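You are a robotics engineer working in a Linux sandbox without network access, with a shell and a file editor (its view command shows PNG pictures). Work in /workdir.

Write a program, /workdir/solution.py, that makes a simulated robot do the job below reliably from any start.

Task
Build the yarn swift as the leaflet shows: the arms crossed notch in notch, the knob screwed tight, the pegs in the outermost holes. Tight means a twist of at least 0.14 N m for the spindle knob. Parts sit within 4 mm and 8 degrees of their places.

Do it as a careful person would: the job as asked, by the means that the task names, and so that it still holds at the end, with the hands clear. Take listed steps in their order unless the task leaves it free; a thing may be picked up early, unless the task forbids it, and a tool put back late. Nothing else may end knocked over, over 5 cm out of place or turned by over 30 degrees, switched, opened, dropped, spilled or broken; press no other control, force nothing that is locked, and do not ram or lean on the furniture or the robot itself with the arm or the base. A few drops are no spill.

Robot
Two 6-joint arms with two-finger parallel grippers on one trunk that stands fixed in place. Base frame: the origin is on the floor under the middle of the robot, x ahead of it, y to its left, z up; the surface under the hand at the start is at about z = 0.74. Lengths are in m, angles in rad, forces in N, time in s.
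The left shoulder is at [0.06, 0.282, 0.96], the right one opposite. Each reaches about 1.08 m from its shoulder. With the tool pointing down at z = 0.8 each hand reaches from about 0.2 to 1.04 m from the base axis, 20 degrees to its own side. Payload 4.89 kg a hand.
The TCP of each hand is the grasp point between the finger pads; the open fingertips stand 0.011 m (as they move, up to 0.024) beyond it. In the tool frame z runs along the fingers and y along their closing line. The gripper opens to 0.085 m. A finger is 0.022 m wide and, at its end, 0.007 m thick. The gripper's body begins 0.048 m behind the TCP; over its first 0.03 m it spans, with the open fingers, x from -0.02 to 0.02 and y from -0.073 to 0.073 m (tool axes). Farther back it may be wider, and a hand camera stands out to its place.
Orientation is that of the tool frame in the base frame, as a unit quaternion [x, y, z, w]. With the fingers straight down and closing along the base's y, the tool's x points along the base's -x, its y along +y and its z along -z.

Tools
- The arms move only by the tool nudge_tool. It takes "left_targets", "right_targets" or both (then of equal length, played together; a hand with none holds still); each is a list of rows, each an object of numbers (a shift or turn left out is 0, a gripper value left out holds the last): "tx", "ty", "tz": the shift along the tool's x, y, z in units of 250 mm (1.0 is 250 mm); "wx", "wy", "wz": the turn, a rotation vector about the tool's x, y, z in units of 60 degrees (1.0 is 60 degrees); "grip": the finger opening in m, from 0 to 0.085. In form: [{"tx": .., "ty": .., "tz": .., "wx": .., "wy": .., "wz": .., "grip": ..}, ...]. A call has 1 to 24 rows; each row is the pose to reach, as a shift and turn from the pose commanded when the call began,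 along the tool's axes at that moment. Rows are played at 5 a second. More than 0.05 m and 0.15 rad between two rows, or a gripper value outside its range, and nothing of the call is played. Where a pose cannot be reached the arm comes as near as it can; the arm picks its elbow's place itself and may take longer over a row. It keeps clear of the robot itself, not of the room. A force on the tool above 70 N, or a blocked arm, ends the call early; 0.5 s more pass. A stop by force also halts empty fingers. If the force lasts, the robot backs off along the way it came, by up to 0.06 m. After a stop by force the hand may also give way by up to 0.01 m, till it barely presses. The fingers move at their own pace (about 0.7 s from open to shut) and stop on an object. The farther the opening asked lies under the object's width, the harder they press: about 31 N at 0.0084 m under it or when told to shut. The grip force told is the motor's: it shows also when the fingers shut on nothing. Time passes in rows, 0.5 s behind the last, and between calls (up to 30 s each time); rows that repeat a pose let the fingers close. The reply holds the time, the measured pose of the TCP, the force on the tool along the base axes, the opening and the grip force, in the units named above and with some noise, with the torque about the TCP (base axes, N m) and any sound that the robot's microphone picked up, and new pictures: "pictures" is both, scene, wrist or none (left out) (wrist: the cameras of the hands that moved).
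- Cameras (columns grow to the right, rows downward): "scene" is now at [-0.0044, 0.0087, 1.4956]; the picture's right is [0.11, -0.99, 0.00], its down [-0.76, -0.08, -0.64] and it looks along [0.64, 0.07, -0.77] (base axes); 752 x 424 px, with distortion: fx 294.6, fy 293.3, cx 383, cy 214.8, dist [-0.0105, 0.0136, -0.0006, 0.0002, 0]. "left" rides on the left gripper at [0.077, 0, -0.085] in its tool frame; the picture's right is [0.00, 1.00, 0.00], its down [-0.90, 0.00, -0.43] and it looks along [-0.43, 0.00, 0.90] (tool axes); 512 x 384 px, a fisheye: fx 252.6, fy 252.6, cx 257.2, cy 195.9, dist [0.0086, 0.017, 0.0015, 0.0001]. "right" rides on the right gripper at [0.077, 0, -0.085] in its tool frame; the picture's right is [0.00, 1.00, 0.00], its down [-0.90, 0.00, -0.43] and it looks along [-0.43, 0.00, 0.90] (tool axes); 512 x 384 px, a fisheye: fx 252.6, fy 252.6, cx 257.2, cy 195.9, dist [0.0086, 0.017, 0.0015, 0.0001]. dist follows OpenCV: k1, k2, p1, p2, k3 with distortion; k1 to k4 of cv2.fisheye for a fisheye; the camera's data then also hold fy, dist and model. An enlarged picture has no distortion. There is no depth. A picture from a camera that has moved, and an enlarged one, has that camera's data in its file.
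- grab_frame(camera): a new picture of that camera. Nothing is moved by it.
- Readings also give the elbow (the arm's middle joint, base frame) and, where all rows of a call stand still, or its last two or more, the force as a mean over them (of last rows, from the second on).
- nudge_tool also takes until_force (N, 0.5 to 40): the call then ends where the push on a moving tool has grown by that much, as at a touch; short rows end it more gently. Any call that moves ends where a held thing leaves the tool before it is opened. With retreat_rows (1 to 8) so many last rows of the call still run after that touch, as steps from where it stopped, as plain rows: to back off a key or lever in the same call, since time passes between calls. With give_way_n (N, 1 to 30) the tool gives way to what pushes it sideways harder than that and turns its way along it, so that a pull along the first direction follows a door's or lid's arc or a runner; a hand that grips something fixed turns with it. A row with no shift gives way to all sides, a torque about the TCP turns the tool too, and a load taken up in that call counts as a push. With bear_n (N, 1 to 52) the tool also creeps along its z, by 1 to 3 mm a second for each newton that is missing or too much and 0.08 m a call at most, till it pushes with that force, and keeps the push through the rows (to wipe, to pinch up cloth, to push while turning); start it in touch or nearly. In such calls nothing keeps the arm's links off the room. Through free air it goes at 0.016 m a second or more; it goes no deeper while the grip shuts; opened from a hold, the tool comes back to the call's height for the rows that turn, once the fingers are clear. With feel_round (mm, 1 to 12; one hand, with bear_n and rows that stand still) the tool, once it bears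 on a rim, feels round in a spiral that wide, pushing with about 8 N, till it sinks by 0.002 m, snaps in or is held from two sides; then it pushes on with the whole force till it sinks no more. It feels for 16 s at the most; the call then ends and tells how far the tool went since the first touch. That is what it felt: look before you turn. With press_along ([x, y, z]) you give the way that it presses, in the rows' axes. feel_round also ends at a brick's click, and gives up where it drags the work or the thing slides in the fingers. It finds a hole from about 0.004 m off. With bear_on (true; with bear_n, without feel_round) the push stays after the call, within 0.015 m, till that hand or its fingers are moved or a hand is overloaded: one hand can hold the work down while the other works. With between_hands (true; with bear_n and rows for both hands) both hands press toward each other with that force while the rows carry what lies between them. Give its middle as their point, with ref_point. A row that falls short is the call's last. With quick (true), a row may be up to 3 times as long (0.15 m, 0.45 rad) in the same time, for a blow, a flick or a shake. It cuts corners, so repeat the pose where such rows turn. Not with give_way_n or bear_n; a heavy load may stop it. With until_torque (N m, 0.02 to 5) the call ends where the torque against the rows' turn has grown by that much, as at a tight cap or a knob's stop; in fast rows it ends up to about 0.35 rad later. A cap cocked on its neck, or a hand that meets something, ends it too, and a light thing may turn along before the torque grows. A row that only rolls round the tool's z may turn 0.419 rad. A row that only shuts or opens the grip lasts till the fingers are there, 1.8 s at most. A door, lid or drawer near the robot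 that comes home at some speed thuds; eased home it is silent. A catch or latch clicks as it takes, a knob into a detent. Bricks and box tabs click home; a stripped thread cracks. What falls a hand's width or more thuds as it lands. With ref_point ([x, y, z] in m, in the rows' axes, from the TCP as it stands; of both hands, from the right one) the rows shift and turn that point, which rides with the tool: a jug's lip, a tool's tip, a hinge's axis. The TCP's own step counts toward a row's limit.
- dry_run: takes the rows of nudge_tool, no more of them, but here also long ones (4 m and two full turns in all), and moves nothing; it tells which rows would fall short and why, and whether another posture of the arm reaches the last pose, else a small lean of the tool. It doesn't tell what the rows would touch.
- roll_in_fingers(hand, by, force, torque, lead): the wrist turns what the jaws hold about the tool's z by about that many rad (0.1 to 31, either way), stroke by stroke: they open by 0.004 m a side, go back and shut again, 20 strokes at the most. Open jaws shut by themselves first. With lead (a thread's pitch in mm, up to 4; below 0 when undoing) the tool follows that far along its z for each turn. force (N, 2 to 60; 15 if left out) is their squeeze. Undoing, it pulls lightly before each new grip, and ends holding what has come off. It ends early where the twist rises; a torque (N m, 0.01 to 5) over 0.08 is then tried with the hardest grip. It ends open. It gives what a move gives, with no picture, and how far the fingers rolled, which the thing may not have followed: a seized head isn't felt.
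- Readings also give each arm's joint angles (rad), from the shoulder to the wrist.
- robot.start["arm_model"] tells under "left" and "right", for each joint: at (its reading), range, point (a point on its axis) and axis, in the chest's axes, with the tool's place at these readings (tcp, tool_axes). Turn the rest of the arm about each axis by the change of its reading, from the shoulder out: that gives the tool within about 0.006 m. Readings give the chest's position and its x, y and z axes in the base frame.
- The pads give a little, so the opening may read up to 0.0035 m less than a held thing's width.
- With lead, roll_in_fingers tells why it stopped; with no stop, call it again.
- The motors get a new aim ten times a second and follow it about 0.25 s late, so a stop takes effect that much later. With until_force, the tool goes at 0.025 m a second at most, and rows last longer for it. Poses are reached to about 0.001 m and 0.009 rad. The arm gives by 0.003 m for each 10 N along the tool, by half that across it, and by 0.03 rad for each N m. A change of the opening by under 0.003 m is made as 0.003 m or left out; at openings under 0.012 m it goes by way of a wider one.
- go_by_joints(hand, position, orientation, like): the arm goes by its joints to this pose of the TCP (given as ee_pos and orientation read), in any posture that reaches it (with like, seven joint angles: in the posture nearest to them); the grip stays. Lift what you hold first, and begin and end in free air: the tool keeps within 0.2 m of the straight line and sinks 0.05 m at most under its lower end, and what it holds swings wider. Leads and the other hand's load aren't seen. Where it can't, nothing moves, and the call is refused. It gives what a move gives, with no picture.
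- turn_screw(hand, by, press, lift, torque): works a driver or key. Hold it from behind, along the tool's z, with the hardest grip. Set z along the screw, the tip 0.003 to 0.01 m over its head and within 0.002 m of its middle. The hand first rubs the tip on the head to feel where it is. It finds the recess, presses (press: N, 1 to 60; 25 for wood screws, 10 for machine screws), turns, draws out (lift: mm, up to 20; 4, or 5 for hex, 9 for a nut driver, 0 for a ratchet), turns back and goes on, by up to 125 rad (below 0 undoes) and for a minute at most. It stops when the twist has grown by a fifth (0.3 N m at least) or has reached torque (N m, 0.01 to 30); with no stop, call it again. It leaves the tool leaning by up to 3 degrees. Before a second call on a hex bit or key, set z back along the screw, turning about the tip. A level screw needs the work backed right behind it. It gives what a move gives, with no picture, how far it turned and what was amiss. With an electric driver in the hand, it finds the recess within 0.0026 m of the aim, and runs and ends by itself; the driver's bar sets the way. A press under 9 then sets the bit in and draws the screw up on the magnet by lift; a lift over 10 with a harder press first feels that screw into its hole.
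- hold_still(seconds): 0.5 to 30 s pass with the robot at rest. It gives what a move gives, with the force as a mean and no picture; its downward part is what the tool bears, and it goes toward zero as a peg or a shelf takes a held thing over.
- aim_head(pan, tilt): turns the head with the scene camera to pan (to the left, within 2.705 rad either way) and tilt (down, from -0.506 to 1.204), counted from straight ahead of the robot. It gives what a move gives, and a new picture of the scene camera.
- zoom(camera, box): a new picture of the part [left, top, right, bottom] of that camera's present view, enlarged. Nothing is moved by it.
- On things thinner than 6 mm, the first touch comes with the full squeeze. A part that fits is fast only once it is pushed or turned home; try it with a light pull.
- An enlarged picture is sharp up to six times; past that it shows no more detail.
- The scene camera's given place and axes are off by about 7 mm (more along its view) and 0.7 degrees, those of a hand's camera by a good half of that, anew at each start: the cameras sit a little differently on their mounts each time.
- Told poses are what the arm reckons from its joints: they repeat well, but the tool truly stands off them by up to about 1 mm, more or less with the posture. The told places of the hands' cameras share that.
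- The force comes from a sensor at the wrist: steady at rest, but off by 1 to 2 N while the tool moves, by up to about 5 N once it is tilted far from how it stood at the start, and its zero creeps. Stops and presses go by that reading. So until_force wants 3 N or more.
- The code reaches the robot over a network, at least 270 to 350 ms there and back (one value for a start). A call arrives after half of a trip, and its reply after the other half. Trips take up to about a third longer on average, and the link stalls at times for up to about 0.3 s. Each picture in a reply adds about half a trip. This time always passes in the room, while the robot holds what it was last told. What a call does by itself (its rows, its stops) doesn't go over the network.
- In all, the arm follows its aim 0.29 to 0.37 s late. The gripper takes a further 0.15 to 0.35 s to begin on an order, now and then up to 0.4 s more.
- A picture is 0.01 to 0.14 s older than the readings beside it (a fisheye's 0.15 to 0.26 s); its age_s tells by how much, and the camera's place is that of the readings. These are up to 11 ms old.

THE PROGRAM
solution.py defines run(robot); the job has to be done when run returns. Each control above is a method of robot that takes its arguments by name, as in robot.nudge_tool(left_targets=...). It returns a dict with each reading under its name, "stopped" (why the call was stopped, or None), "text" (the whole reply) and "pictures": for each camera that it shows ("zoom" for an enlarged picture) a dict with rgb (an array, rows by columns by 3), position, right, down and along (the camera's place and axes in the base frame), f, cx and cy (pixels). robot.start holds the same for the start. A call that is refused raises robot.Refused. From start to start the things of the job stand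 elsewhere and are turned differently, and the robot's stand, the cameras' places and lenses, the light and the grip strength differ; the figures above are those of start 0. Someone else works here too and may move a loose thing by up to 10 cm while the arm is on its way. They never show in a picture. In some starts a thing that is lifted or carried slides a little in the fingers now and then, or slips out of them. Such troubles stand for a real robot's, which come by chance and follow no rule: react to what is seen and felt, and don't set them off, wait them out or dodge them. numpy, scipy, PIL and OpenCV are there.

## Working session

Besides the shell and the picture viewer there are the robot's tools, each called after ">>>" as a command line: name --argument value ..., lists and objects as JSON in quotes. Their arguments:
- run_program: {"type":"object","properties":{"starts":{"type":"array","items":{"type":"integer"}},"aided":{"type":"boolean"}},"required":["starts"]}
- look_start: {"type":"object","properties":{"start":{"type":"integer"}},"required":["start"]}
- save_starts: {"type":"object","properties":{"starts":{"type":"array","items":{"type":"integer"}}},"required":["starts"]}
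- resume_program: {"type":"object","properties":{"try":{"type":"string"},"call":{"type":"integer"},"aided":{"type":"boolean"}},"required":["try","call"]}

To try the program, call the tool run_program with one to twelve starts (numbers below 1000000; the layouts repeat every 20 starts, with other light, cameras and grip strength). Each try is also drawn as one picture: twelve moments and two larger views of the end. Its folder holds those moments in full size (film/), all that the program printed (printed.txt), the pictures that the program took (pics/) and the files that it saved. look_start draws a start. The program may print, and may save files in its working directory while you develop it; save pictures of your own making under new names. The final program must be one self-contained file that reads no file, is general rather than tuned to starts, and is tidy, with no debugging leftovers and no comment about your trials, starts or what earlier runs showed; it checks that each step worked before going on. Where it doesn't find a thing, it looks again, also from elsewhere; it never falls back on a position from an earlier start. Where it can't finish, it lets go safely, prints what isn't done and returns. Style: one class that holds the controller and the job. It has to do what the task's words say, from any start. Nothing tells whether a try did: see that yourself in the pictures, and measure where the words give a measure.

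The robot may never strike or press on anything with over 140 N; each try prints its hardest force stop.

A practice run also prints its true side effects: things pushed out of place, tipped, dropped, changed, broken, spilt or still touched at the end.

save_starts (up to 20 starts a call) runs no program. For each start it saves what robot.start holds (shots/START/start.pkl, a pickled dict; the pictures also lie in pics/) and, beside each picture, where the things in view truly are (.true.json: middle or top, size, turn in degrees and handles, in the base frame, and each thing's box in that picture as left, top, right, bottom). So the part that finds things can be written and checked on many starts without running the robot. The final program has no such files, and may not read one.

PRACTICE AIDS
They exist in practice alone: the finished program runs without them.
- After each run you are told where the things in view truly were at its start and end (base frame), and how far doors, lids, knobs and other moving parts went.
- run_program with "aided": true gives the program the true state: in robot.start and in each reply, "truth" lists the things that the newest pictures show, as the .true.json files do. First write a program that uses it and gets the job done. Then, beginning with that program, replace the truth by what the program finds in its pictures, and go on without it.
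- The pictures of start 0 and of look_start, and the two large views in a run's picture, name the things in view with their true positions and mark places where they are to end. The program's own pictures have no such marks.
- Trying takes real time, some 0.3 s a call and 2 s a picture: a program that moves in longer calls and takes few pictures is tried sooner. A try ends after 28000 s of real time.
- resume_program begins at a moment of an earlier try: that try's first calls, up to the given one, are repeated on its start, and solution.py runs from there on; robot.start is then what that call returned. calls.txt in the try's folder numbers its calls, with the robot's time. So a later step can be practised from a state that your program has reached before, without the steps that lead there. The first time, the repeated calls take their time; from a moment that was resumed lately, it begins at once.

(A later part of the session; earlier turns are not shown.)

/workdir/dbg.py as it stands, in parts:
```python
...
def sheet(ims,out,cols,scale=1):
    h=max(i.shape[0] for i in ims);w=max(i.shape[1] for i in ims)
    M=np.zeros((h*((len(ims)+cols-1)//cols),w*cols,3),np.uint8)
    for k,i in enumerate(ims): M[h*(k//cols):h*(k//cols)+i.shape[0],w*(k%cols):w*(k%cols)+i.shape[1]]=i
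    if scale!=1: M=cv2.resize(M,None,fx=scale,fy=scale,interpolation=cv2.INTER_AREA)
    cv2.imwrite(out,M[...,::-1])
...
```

```bash
cd /workdir; R=$(ls -d runs/*|tail -1); echo $R; sed -e 's/ real.*//' $R/printed.txt | cut -c1-190 | grep -v snap; python3 - <<EOF
import pickle
from dbg import *
L=pickle.load(open('$R/log.pkl','rb'))
print([(i,l['tag']) for i,l in enumerate(L)])
sheet([l['pic']['rgb'] for l in L if l['hand']=='scene'],'tmp/a.png',2)
sheet([l['pic']['rgb'] for l in L if l['hand']!='scene'],'tmp/b.png',3)
EOF
```

```text
runs/004_start0
right t 2.5 to [ 0.5  -0.45  1.05] err mm [-0.1 -0.5 -0.2] mrad [4. 0. 0.] F [0.4, 0.4, -0.3] T [-0.06, 0.05, 0.02] w 0.0852 0.0 stop None
left t 4.5 to [0.55 0.33 0.9 ] err mm [ 0.3  0.4 -0.2] mrad [-2.  0.  2.] F [0.2, -0.6, -0.2] T [0.09, 0.03, 0.02] w 0.0852 0.0 stop None
small moves
left t 5.6 to [0.5503 0.33   0.9   ] err mm [0.  0.1 0.3] mrad [0. 0. 2.] F [0.1, -0.5, 0.1] T [0.07, 0.02, 0.02] w 0.0852 0.1 stop None
left t 6.8 to [0.5506 0.33   0.9   ] err mm [-0.3  0.1  0.3] mrad [0. 0. 2.] F [0.1, -0.4, 0.4] T [0.06, 0.02, 0.02] w 0.0852 0.1 stop None
left t 8.0 to [0.5503 0.33   0.9   ] err mm [0.  0.1 0.3] mrad [0. 0. 2.] F [0.0, -0.4, 0.2] T [0.06, 0.01, 0.02] w 0.0852 0.0 stop None
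left t 9.2 to [0.55 0.33 0.9 ] err mm [0.3 0.1 0.3] mrad [0. 0. 2.] F [0.3, -0.4, 0.3] T [0.06, 0.05, 0.01] w 0.0852 0.2 stop None
left t 10.3 to [0.55   0.3303 0.9   ] err mm [ 0.3 -0.2  0.3] mrad [0. 0. 2.] F [0.1, -0.7, 0.2] T [0.11, 0.02, 0.02] w 0.0852 0.1 stop None
left t 11.5 to [0.55   0.3306 0.9   ] err mm [ 0.3 -0.5  0.3] mrad [0. 0. 2.] F [0.2, -0.4, 0.1] T [0.06, 0.02, 0.02] w 0.0852 0.1 stop None
left t 12.7 to [0.55   0.3303 0.9   ] err mm [ 0.3 -0.2  0.3] mrad [0. 0. 2.] F [0.2, -0.6, 0.3] T [0.09, 0.04, 0.02] w 0.0852 0.2 stop None
left t 13.9 to [0.55 0.33 0.9 ] err mm [0.3 0.1 0.3] mrad [0. 0. 2.] F [0.0, -0.5, 0.3] T [0.07, 0.0, 0.02] w 0.0852 0.1 stop None
left t 15.1 to [0.55  0.33  0.897] err mm [ 0.3  0.2 -0.1] mrad [0. 0. 2.] F [0.0, -0.2, -0.2] T [0.04, 0.0, 0.01] w 0.0852 0.0 stop None
left t 16.3 to [0.55  0.33  0.894] err mm [0.3 0.  0.4] mrad [0. 0. 2.] F [-0.3, -0.3, 0.0] T [0.04, -0.04, 0.01] w 0.0852 0.0 stop None
left t 17.4 to [0.55  0.33  0.897] err mm [0.2 0.1 0. ] mrad [0. 0. 2.] F [0.1, -0.4, 0.1] T [0.05, 0.03, 0.01] w 0.0852 0.0 stop None
touch
left t 19.8 to [0.66 0.25 0.9 ] err mm [ 0.4 -0.1  0. ] mrad [0. 0. 2.] F [-0.4, 0.0, 0.1] T [0.0, -0.05, 0.01] w 0.0852 0.0 stop None
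left t 22.1 to [0.66  0.25  0.759] err mm [ 0.2 -0.2  0.7] mrad [0. 0. 2.] F [0.3, -0.5, -0.3] T [0.06, 0.04, 0.03] w 0.0852 0.1 stop None
left t 25.5 to [0.66  0.25  0.743] err mm [-0.2 -0.4  7.9] mrad [0. 0. 2.] F [-0.1, -0.2, 1.0] T [0.04, 0.0, 0.02] w 0.0852 0.7 stop stopped in row 13 (left hand): the force on the tool chan
0.085 [0.6598, 0.2496, 0.7509] [-0.1, -0.1, 0.8]
left t 29.3 to [0.66 0.25 0.9 ] err mm [0.  0.3 0.2] mrad [0. 0. 2.] F [-0.5, -0.2, 0.2] T [0.02, -0.06, -0.01] w 0.0605 0.0 stop None
left t 31.5 to [0.66   0.25   0.7661] err mm [ 0.    0.1  -0.65] mrad [0. 2. 2.] F [-0.1, -0.6, 0.1] T [0.08, -0.01, 0.0] w 0.0605 0.1 stop None
left t 34.7 to [0.66   0.25   0.7501] err mm [ 0.2  -0.1   8.65] mrad [0. 0. 2.] F [-0.3, -0.5, 0.9] T [0.06, -0.06, -0.01] w 0.0605 0.1 stop stopped in row 12 (left hand): the force on the 
0.06 [0.6602, 0.25, 0.7588] [-0.1, -0.7, 0.6]
left t 38.3 to [0.66 0.25 0.9 ] err mm [ 0.2  0.1 -0.2] mrad [ 0. -2. -6.] F [0.0, -0.2, 0.1] T [0.03, 0.0, 0.01] w 0.0403 0.0 stop None
left t 40.6 to [0.66   0.25   0.7698] err mm [-0.4   0.1   0.06] mrad [ 0.  0. -6.] F [0.0, -0.4, 0.2] T [0.05, 0.0, 0.01] w 0.0403 0.0 stop None
left t 44.1 to [0.66   0.25   0.7538] err mm [ 0.   -0.1   8.46] mrad [ 0.  0. -6.] F [0.0, -0.3, 1.2] T [0.06, -0.01, 0.01] w 0.0403 0.0 stop stopped in row 14 (left hand): the force on the
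0.04 [0.66, 0.2499, 0.7623] [-0.2, -0.4, 0.5]
left t 47.8 to [0.66 0.25 0.9 ] err mm [ 0.2  0.7 -0.1] mrad [ 0. -2.  2.] F [-0.3, -0.1, -0.4] T [0.02, -0.04, 0.0] w 0.0252 0.1 stop None
left t 50.0 to [0.66   0.25   0.7714] err mm [-0.2   0.5  -0.52] mrad [ 0. -2.  2.] F [-0.1, -0.2, 0.4] T [0.02, 0.01, 0.02] w 0.0252 0.1 stop None
left t 53.6 to [0.66   0.25   0.7554] err mm [-0.1   0.6   8.38] mrad [ 0. -2.  2.] F [0.1, -0.2, 1.1] T [0.04, -0.03, 0.0] w 0.0252 0.0 stop stopped in row 14 (left hand): the force on the 
0.025 [0.6599, 0.2506, 0.7638] [-0.2, -0.2, 0.6]
left t 57.3 to [0.66 0.25 0.9 ] err mm [ 0.4 -0.2 -0.4] mrad [ 0. -2.  2.] F [-0.2, -0.1, 0.0] T [0.01, -0.02, -0.01] w 0.0125 0.0 stop None
left t 59.5 to [0.66  0.25  0.772] err mm [ 0.1  -0.5   0.02] mrad [0. 2. 2.] F [-0.1, -0.1, 0.5] T [0.03, -0.02, 0.0] w 0.0125 0.0 stop None
left t 63.2 to [0.66  0.25  0.756] err mm [-0.4  -0.1   8.32] mrad [0. 2. 2.] F [0.2, -0.3, 1.2] T [0.04, 0.0, 0.01] w 0.0125 0.1 stop stopped in row 15 (left hand): the force on the tool ch
0.012 [0.6596, 0.2499, 0.7643] [0.2, -0.2, 0.8]
left t 66.5 to [0.66 0.25 0.95] err mm [ 0.2 -0.1  0. ] mrad [ 0. -2.  0.] F [-0.1, -0.6, 0.2] T [0.07, -0.02, 0.0] w 0.0125 0.1 stop None
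left t 70.9 to [0.628 0.498 0.95 ] err mm [ 0.8  0.3 -0.9] mrad [-4.  2.  2.] F [0.0, -0.1, 0.3] T [0.02, -0.01, -0.01] w 0.0305 0.0 stop None
left t 72.4 to [0.628 0.498 0.837] err mm [ 0.5  0.1 -0.3] mrad [0. 4. 2.] F [0.1, -0.3, 0.6] T [0.05, 0.02, 0.01] w 0.0305 0.1 stop None
left t 74.6 to [0.628 0.498 0.837] err mm [ 0.8  0.1 -0.5] mrad [0. 2. 2.] F [-0.4, 0.1, 0.7] T [-0.01, -0.05, 0.0] w 0.0115 30.7 stop None
left t 76.7 to [0.628 0.498 0.95 ] err mm [ 1.1  0.1 -0.8] mrad [0. 4. 2.] F [0.0, -0.1, 0.2] T [0.01, 0.0, 0.0] w 0.0115 31.2 stop None
[-0.1, -0.2, 0.2]
left t 83.7 to [0.45 0.1  1.42] err mm [ 0.1  0.7 -0.4] mrad [0. 2. 2.] F [0.0, -0.3, 0.6] T [0.03, 0.02, -0.01] w 0.0115 30.9 stop None
left t 88.3 to [0.45 0.1  1.42] err mm [ 0.2  0.7 -0.4] mrad [1.4 4.2 1.4] F [-0.2, 0.0, 0.6] T [0.01, -0.01, 0.0] w 0.0115 30.5 stop None
left t 93.6 to [0.628 0.498 0.95 ] err mm [ 1.   0.4 -0.4] mrad [4. 4. 0.] F [-0.2, -0.2, 0.8] T [0.02, -0.03, 0.01] w 0.0115 31.0 stop None
left t 95.2 to [0.628 0.498 0.862] err mm [ 0.8  0.  -0.2] mrad [0. 0. 0.] F [0.0, -0.4, 0.5] T [0.06, 0.0, 0.01] w 0.0115 31.0 stop None
left t 99.0 to [0.628 0.498 0.835] err mm [ 1.  -0.1  1.3] mrad [0. 0. 0.] F [-0.9, -0.2, 4.3] T [0.01, -0.03, 0.01] w 0.0115 30.7 stop None
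left t 101.2 to [0.628 0.498 0.835] err mm [ 1.   0.  -0.5] mrad [0. 0. 0.] F [-0.3, -0.3, 0.7] T [0.05, -0.02, 0.0] w 0.0305 0.0 stop None
left t 102.8 to [0.628 0.498 0.95 ] err mm [ 1.2  0.2 -0.7] mrad [0. 0. 0.] F [-0.5, -0.4, 0.2] T [0.06, -0.06, -0.02] w 0.0305 0.0 stop None
right t 104.9 to [ 0.526 -0.272  0.95 ] err mm [-0.1  0.5  0.2] mrad [-2.  2.  0.] F [0.4, -0.2, -0.1] T [0.04, 0.06, 0.02] w 0.0504 0.1 stop None
right t 106.9 to [ 0.526  -0.272   0.7735] err mm [-0.4  0.3 -0.3] mrad [0. 2. 0.] F [0.0, 0.0, 0.5] T [0.0, 0.01, 0.02] w 0.0499 0.2 stop None
right t 109.3 to [ 0.526  -0.272   0.7735] err mm [-0.4  0.2 -0.1] mrad [0. 0. 0.] F [-0.3, 0.1, 0.7] T [0.01, -0.02, 0.02] w 0.0355 30.7 stop None
right t 111.7 to [ 0.526 -0.272  0.95 ] err mm [-0.2  0.1  0.1] mrad [0. 0. 0.] F [0.2, 0.1, -0.2] T [-0.05, 0.05, 0.0] w 0.0355 30.9 stop None
[-0.1, 0.1, -0.4]
right t 118.0 to [ 0.45 -0.1   1.42] err mm [0.3 0.1 0.4] mrad [0. 0. 0.] F [0.4, -0.2, -0.3] T [0.02, 0.06, 0.01] w 0.0355 30.4 stop None
right t 122.6 to [ 0.45 -0.1   1.42] err mm [0.4 0.1 0. ] mrad [0.  2.8 2.8] F [0.0, -0.2, -0.2] T [0.01, 0.01, 0.01] w 0.0355 31.0 stop None
right t 127.1 to [ 0.526 -0.272  0.95 ] err mm [ 0.  -0.1  0.6] mrad [ 2. -6.  0.] F [0.1, 0.2, 0.2] T [-0.04, 0.02, 0.03] w 0.0355 30.5 stop None
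right t 128.8 to [ 0.526  -0.272   0.7985] err mm [-0.3  0.1 -0.1] mrad [ 2. -4.  2.] F [-0.1, 0.2, 0.6] T [-0.07, 0.01, 0.01] w 0.0355 30.6 stop None
right t 132.9 to [ 0.526  -0.272   0.7715] err mm [-0.3 -0.1  2.1] mrad [2. 0. 2.] F [0.5, -0.1, 0.6] T [0.01, 0.04, 0.03] w 0.0355 30.7 stop stopped in row 14 (right hand): the force on the
right t 134.9 to [ 0.5257 -0.2721  0.7736] err mm [0.  0.1 0. ] mrad [0. 0. 0.] F [0.3, 0.1, 0.4] T [-0.01, 0.06, 0.02] w 0.0497 0.0 stop None
right t 136.9 to [ 0.526 -0.272  0.95 ] err mm [ 0.   0.2 -0.4] mrad [ 0. -2. -0.] F [-0.3, 0.0, -0.5] T [0.0, -0.02, -0.01] w 0.0497 0.2 stop None
[(0, 'grip0.085'), (1, 'grip0.06'), (2, 'grip0.04'), (3, 'grip0.025'), (4, 'grip0.012'), (5, 'peg held'), (6, 'peg held'), (7, 'peg'), (8, 'gripper'), (9, 'peg'), (10, 'gripper'), (11, 'knob held'), (12, 'knob held'), (13, 'knob'), (14, 'gripper'), (15, 'knob'), (16, 'gripper')]
```

View /workdir/tmp/a.png

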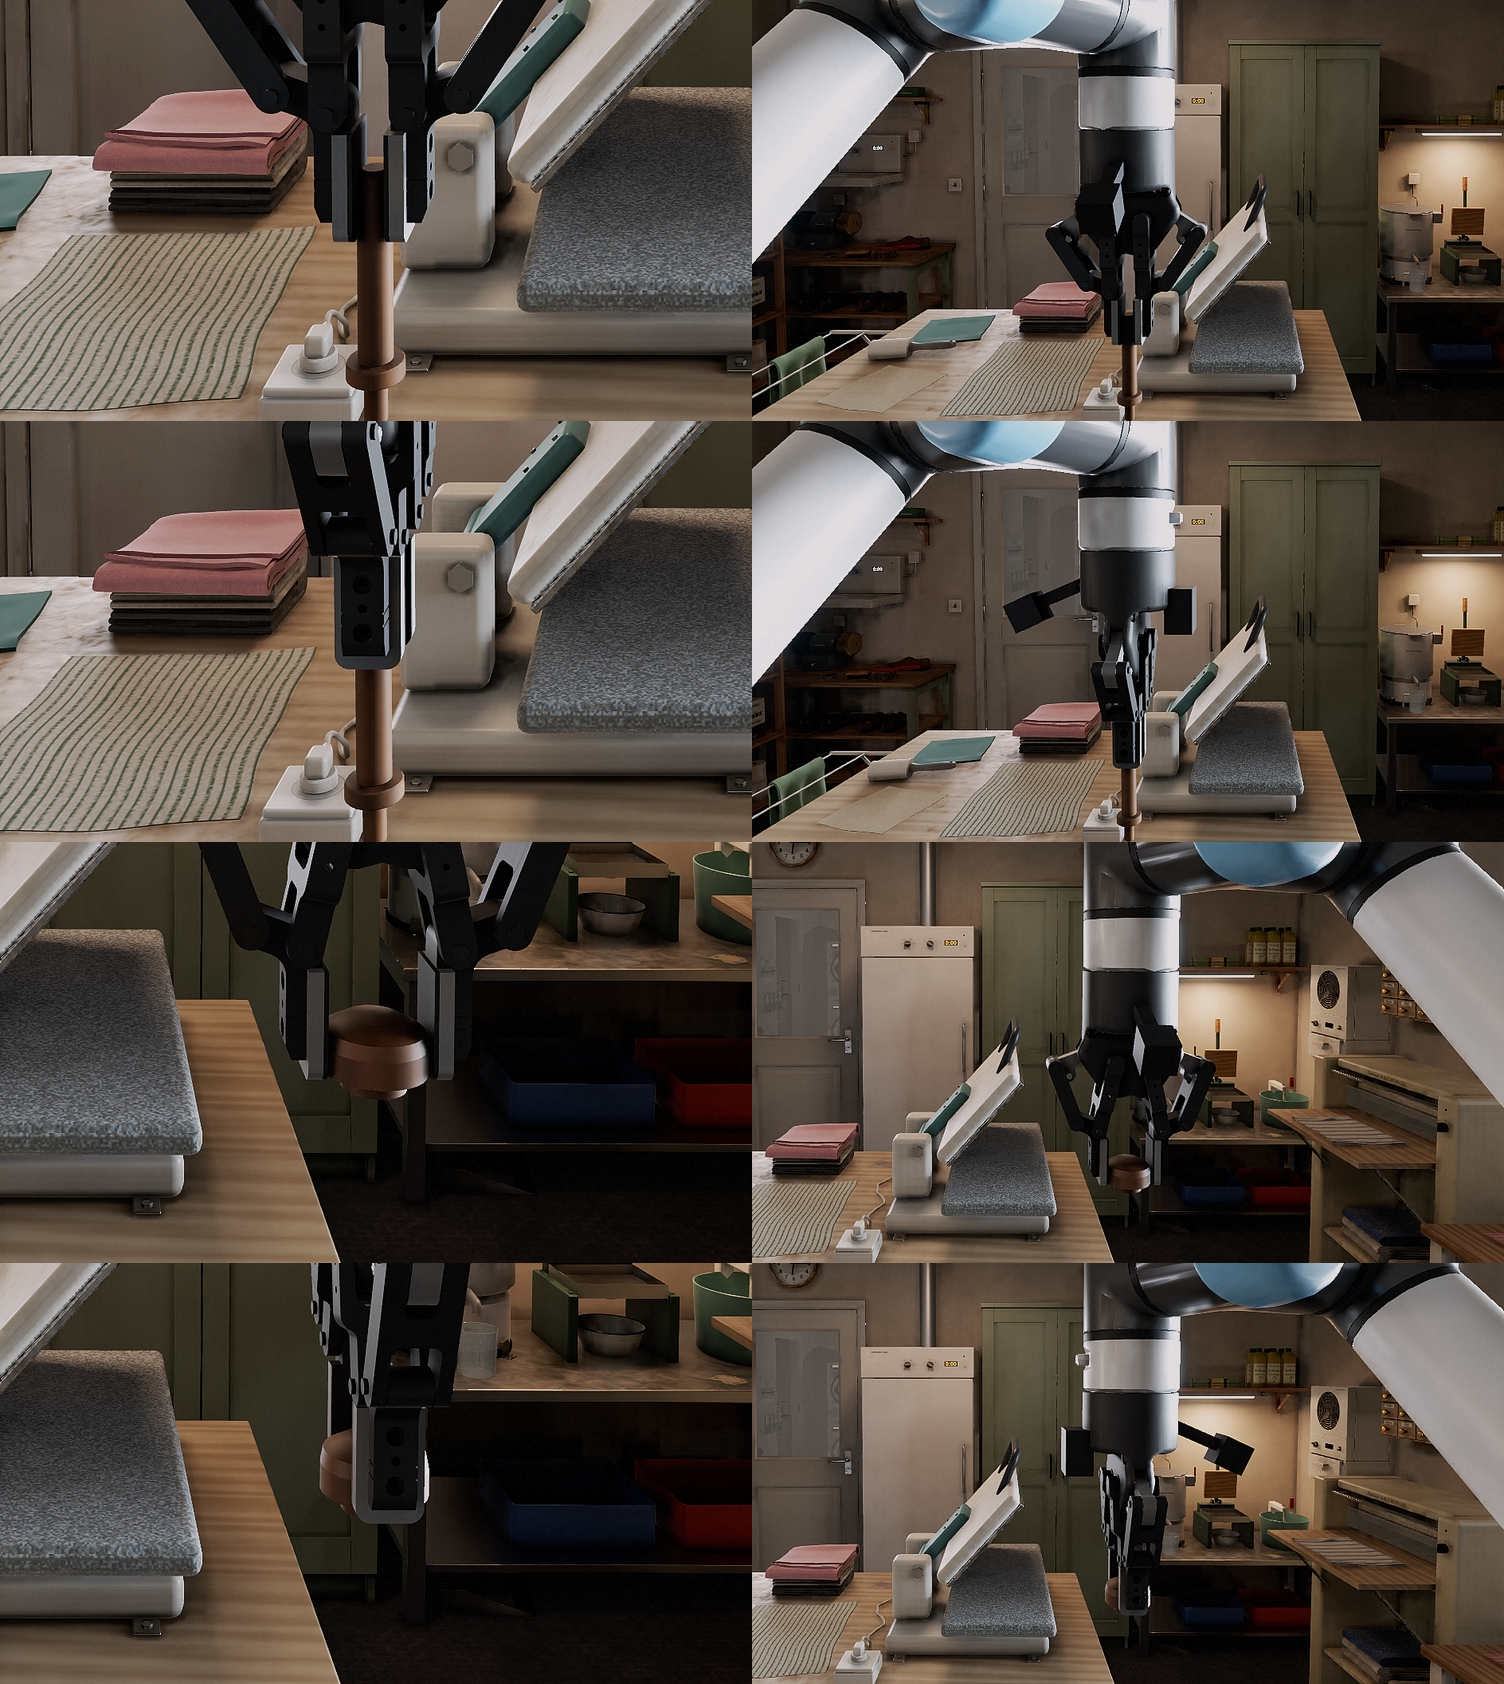

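```bash
cd /workdir; python3 - <<EOF
import pickle
from dbg import *
L=pickle.load(open('runs/004_start0/log.pkl','rb'))
def g(im): return (255*(im/255.)**0.55).astype(np.uint8)
a=cv2.resize(g(L[13]['pic']['rgb'][140:280,300:450]),None,fx=5,fy=5,interpolation=cv2.INTER_CUBIC)
b=cv2.resize(g(L[14]['pic']['rgb'][160:360,270:490]),None,fx=3.5,fy=3.5,interpolation=cv2.INTER_CUBIC)
c=cv2.resize(g(L[16]['pic']['rgb'][120:360,290:520]),None,fx=3,fy=3,interpolation=cv2.INTER_CUBIC)
sheet([a,b,c],'tmp/a.png',3)
for i in (13,14,16,7): print({k:v for k,v in L[i]['pic'].items() if k!='rgb'})
sheet([L[i]['pic']['rgb'] for i in (0,1,2,3,6,12)],'tmp/b.png',3)
EOF
```

```text
{'position': array([0.0134, 0.    , 1.5748]), 'right': array([ 3.e-04, -1.e+00,  0.e+00]), 'down': array([-0.0527,  0.    , -0.9986]), 'along': array([ 9.986e-01,  3.000e-04, -5.270e-02]), 'f': 1321.3, 'cx': 79.2, 'cy': -267.0, 'age_s': 0.051}
{'position': array([0.0134, 0.    , 1.5748]), 'right': array([ 3.e-04, -1.e+00,  0.e+00]), 'down': array([-0.0527,  0.    , -0.9986]), 'along': array([ 9.986e-01,  3.000e-04, -5.270e-02]), 'f': 547.0, 'cx': 253.4, 'cy': 133.9, 'age_s': 0.049}
{'position': array([0.0134, 0.    , 1.5748]), 'right': array([ 3.e-04, -1.e+00,  0.e+00]), 'down': array([-0.0527,  0.    , -0.9986]), 'along': array([ 9.986e-01,  3.000e-04, -5.270e-02]), 'f': 547.0, 'cx': 253.4, 'cy': 133.9, 'age_s': 0.054}
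{'position': array([0.0134, 0.    , 1.5748]), 'right': array([ 2.e-04, -1.e+00,  0.e+00]), 'down': array([-0.0527,  0.    , -0.9986]), 'along': array([ 9.986e-01,  2.000e-04, -5.270e-02]), 'f': 1320.1, 'cx': 672.6, 'cy': -266.7, 'age_s': 0.032}
```

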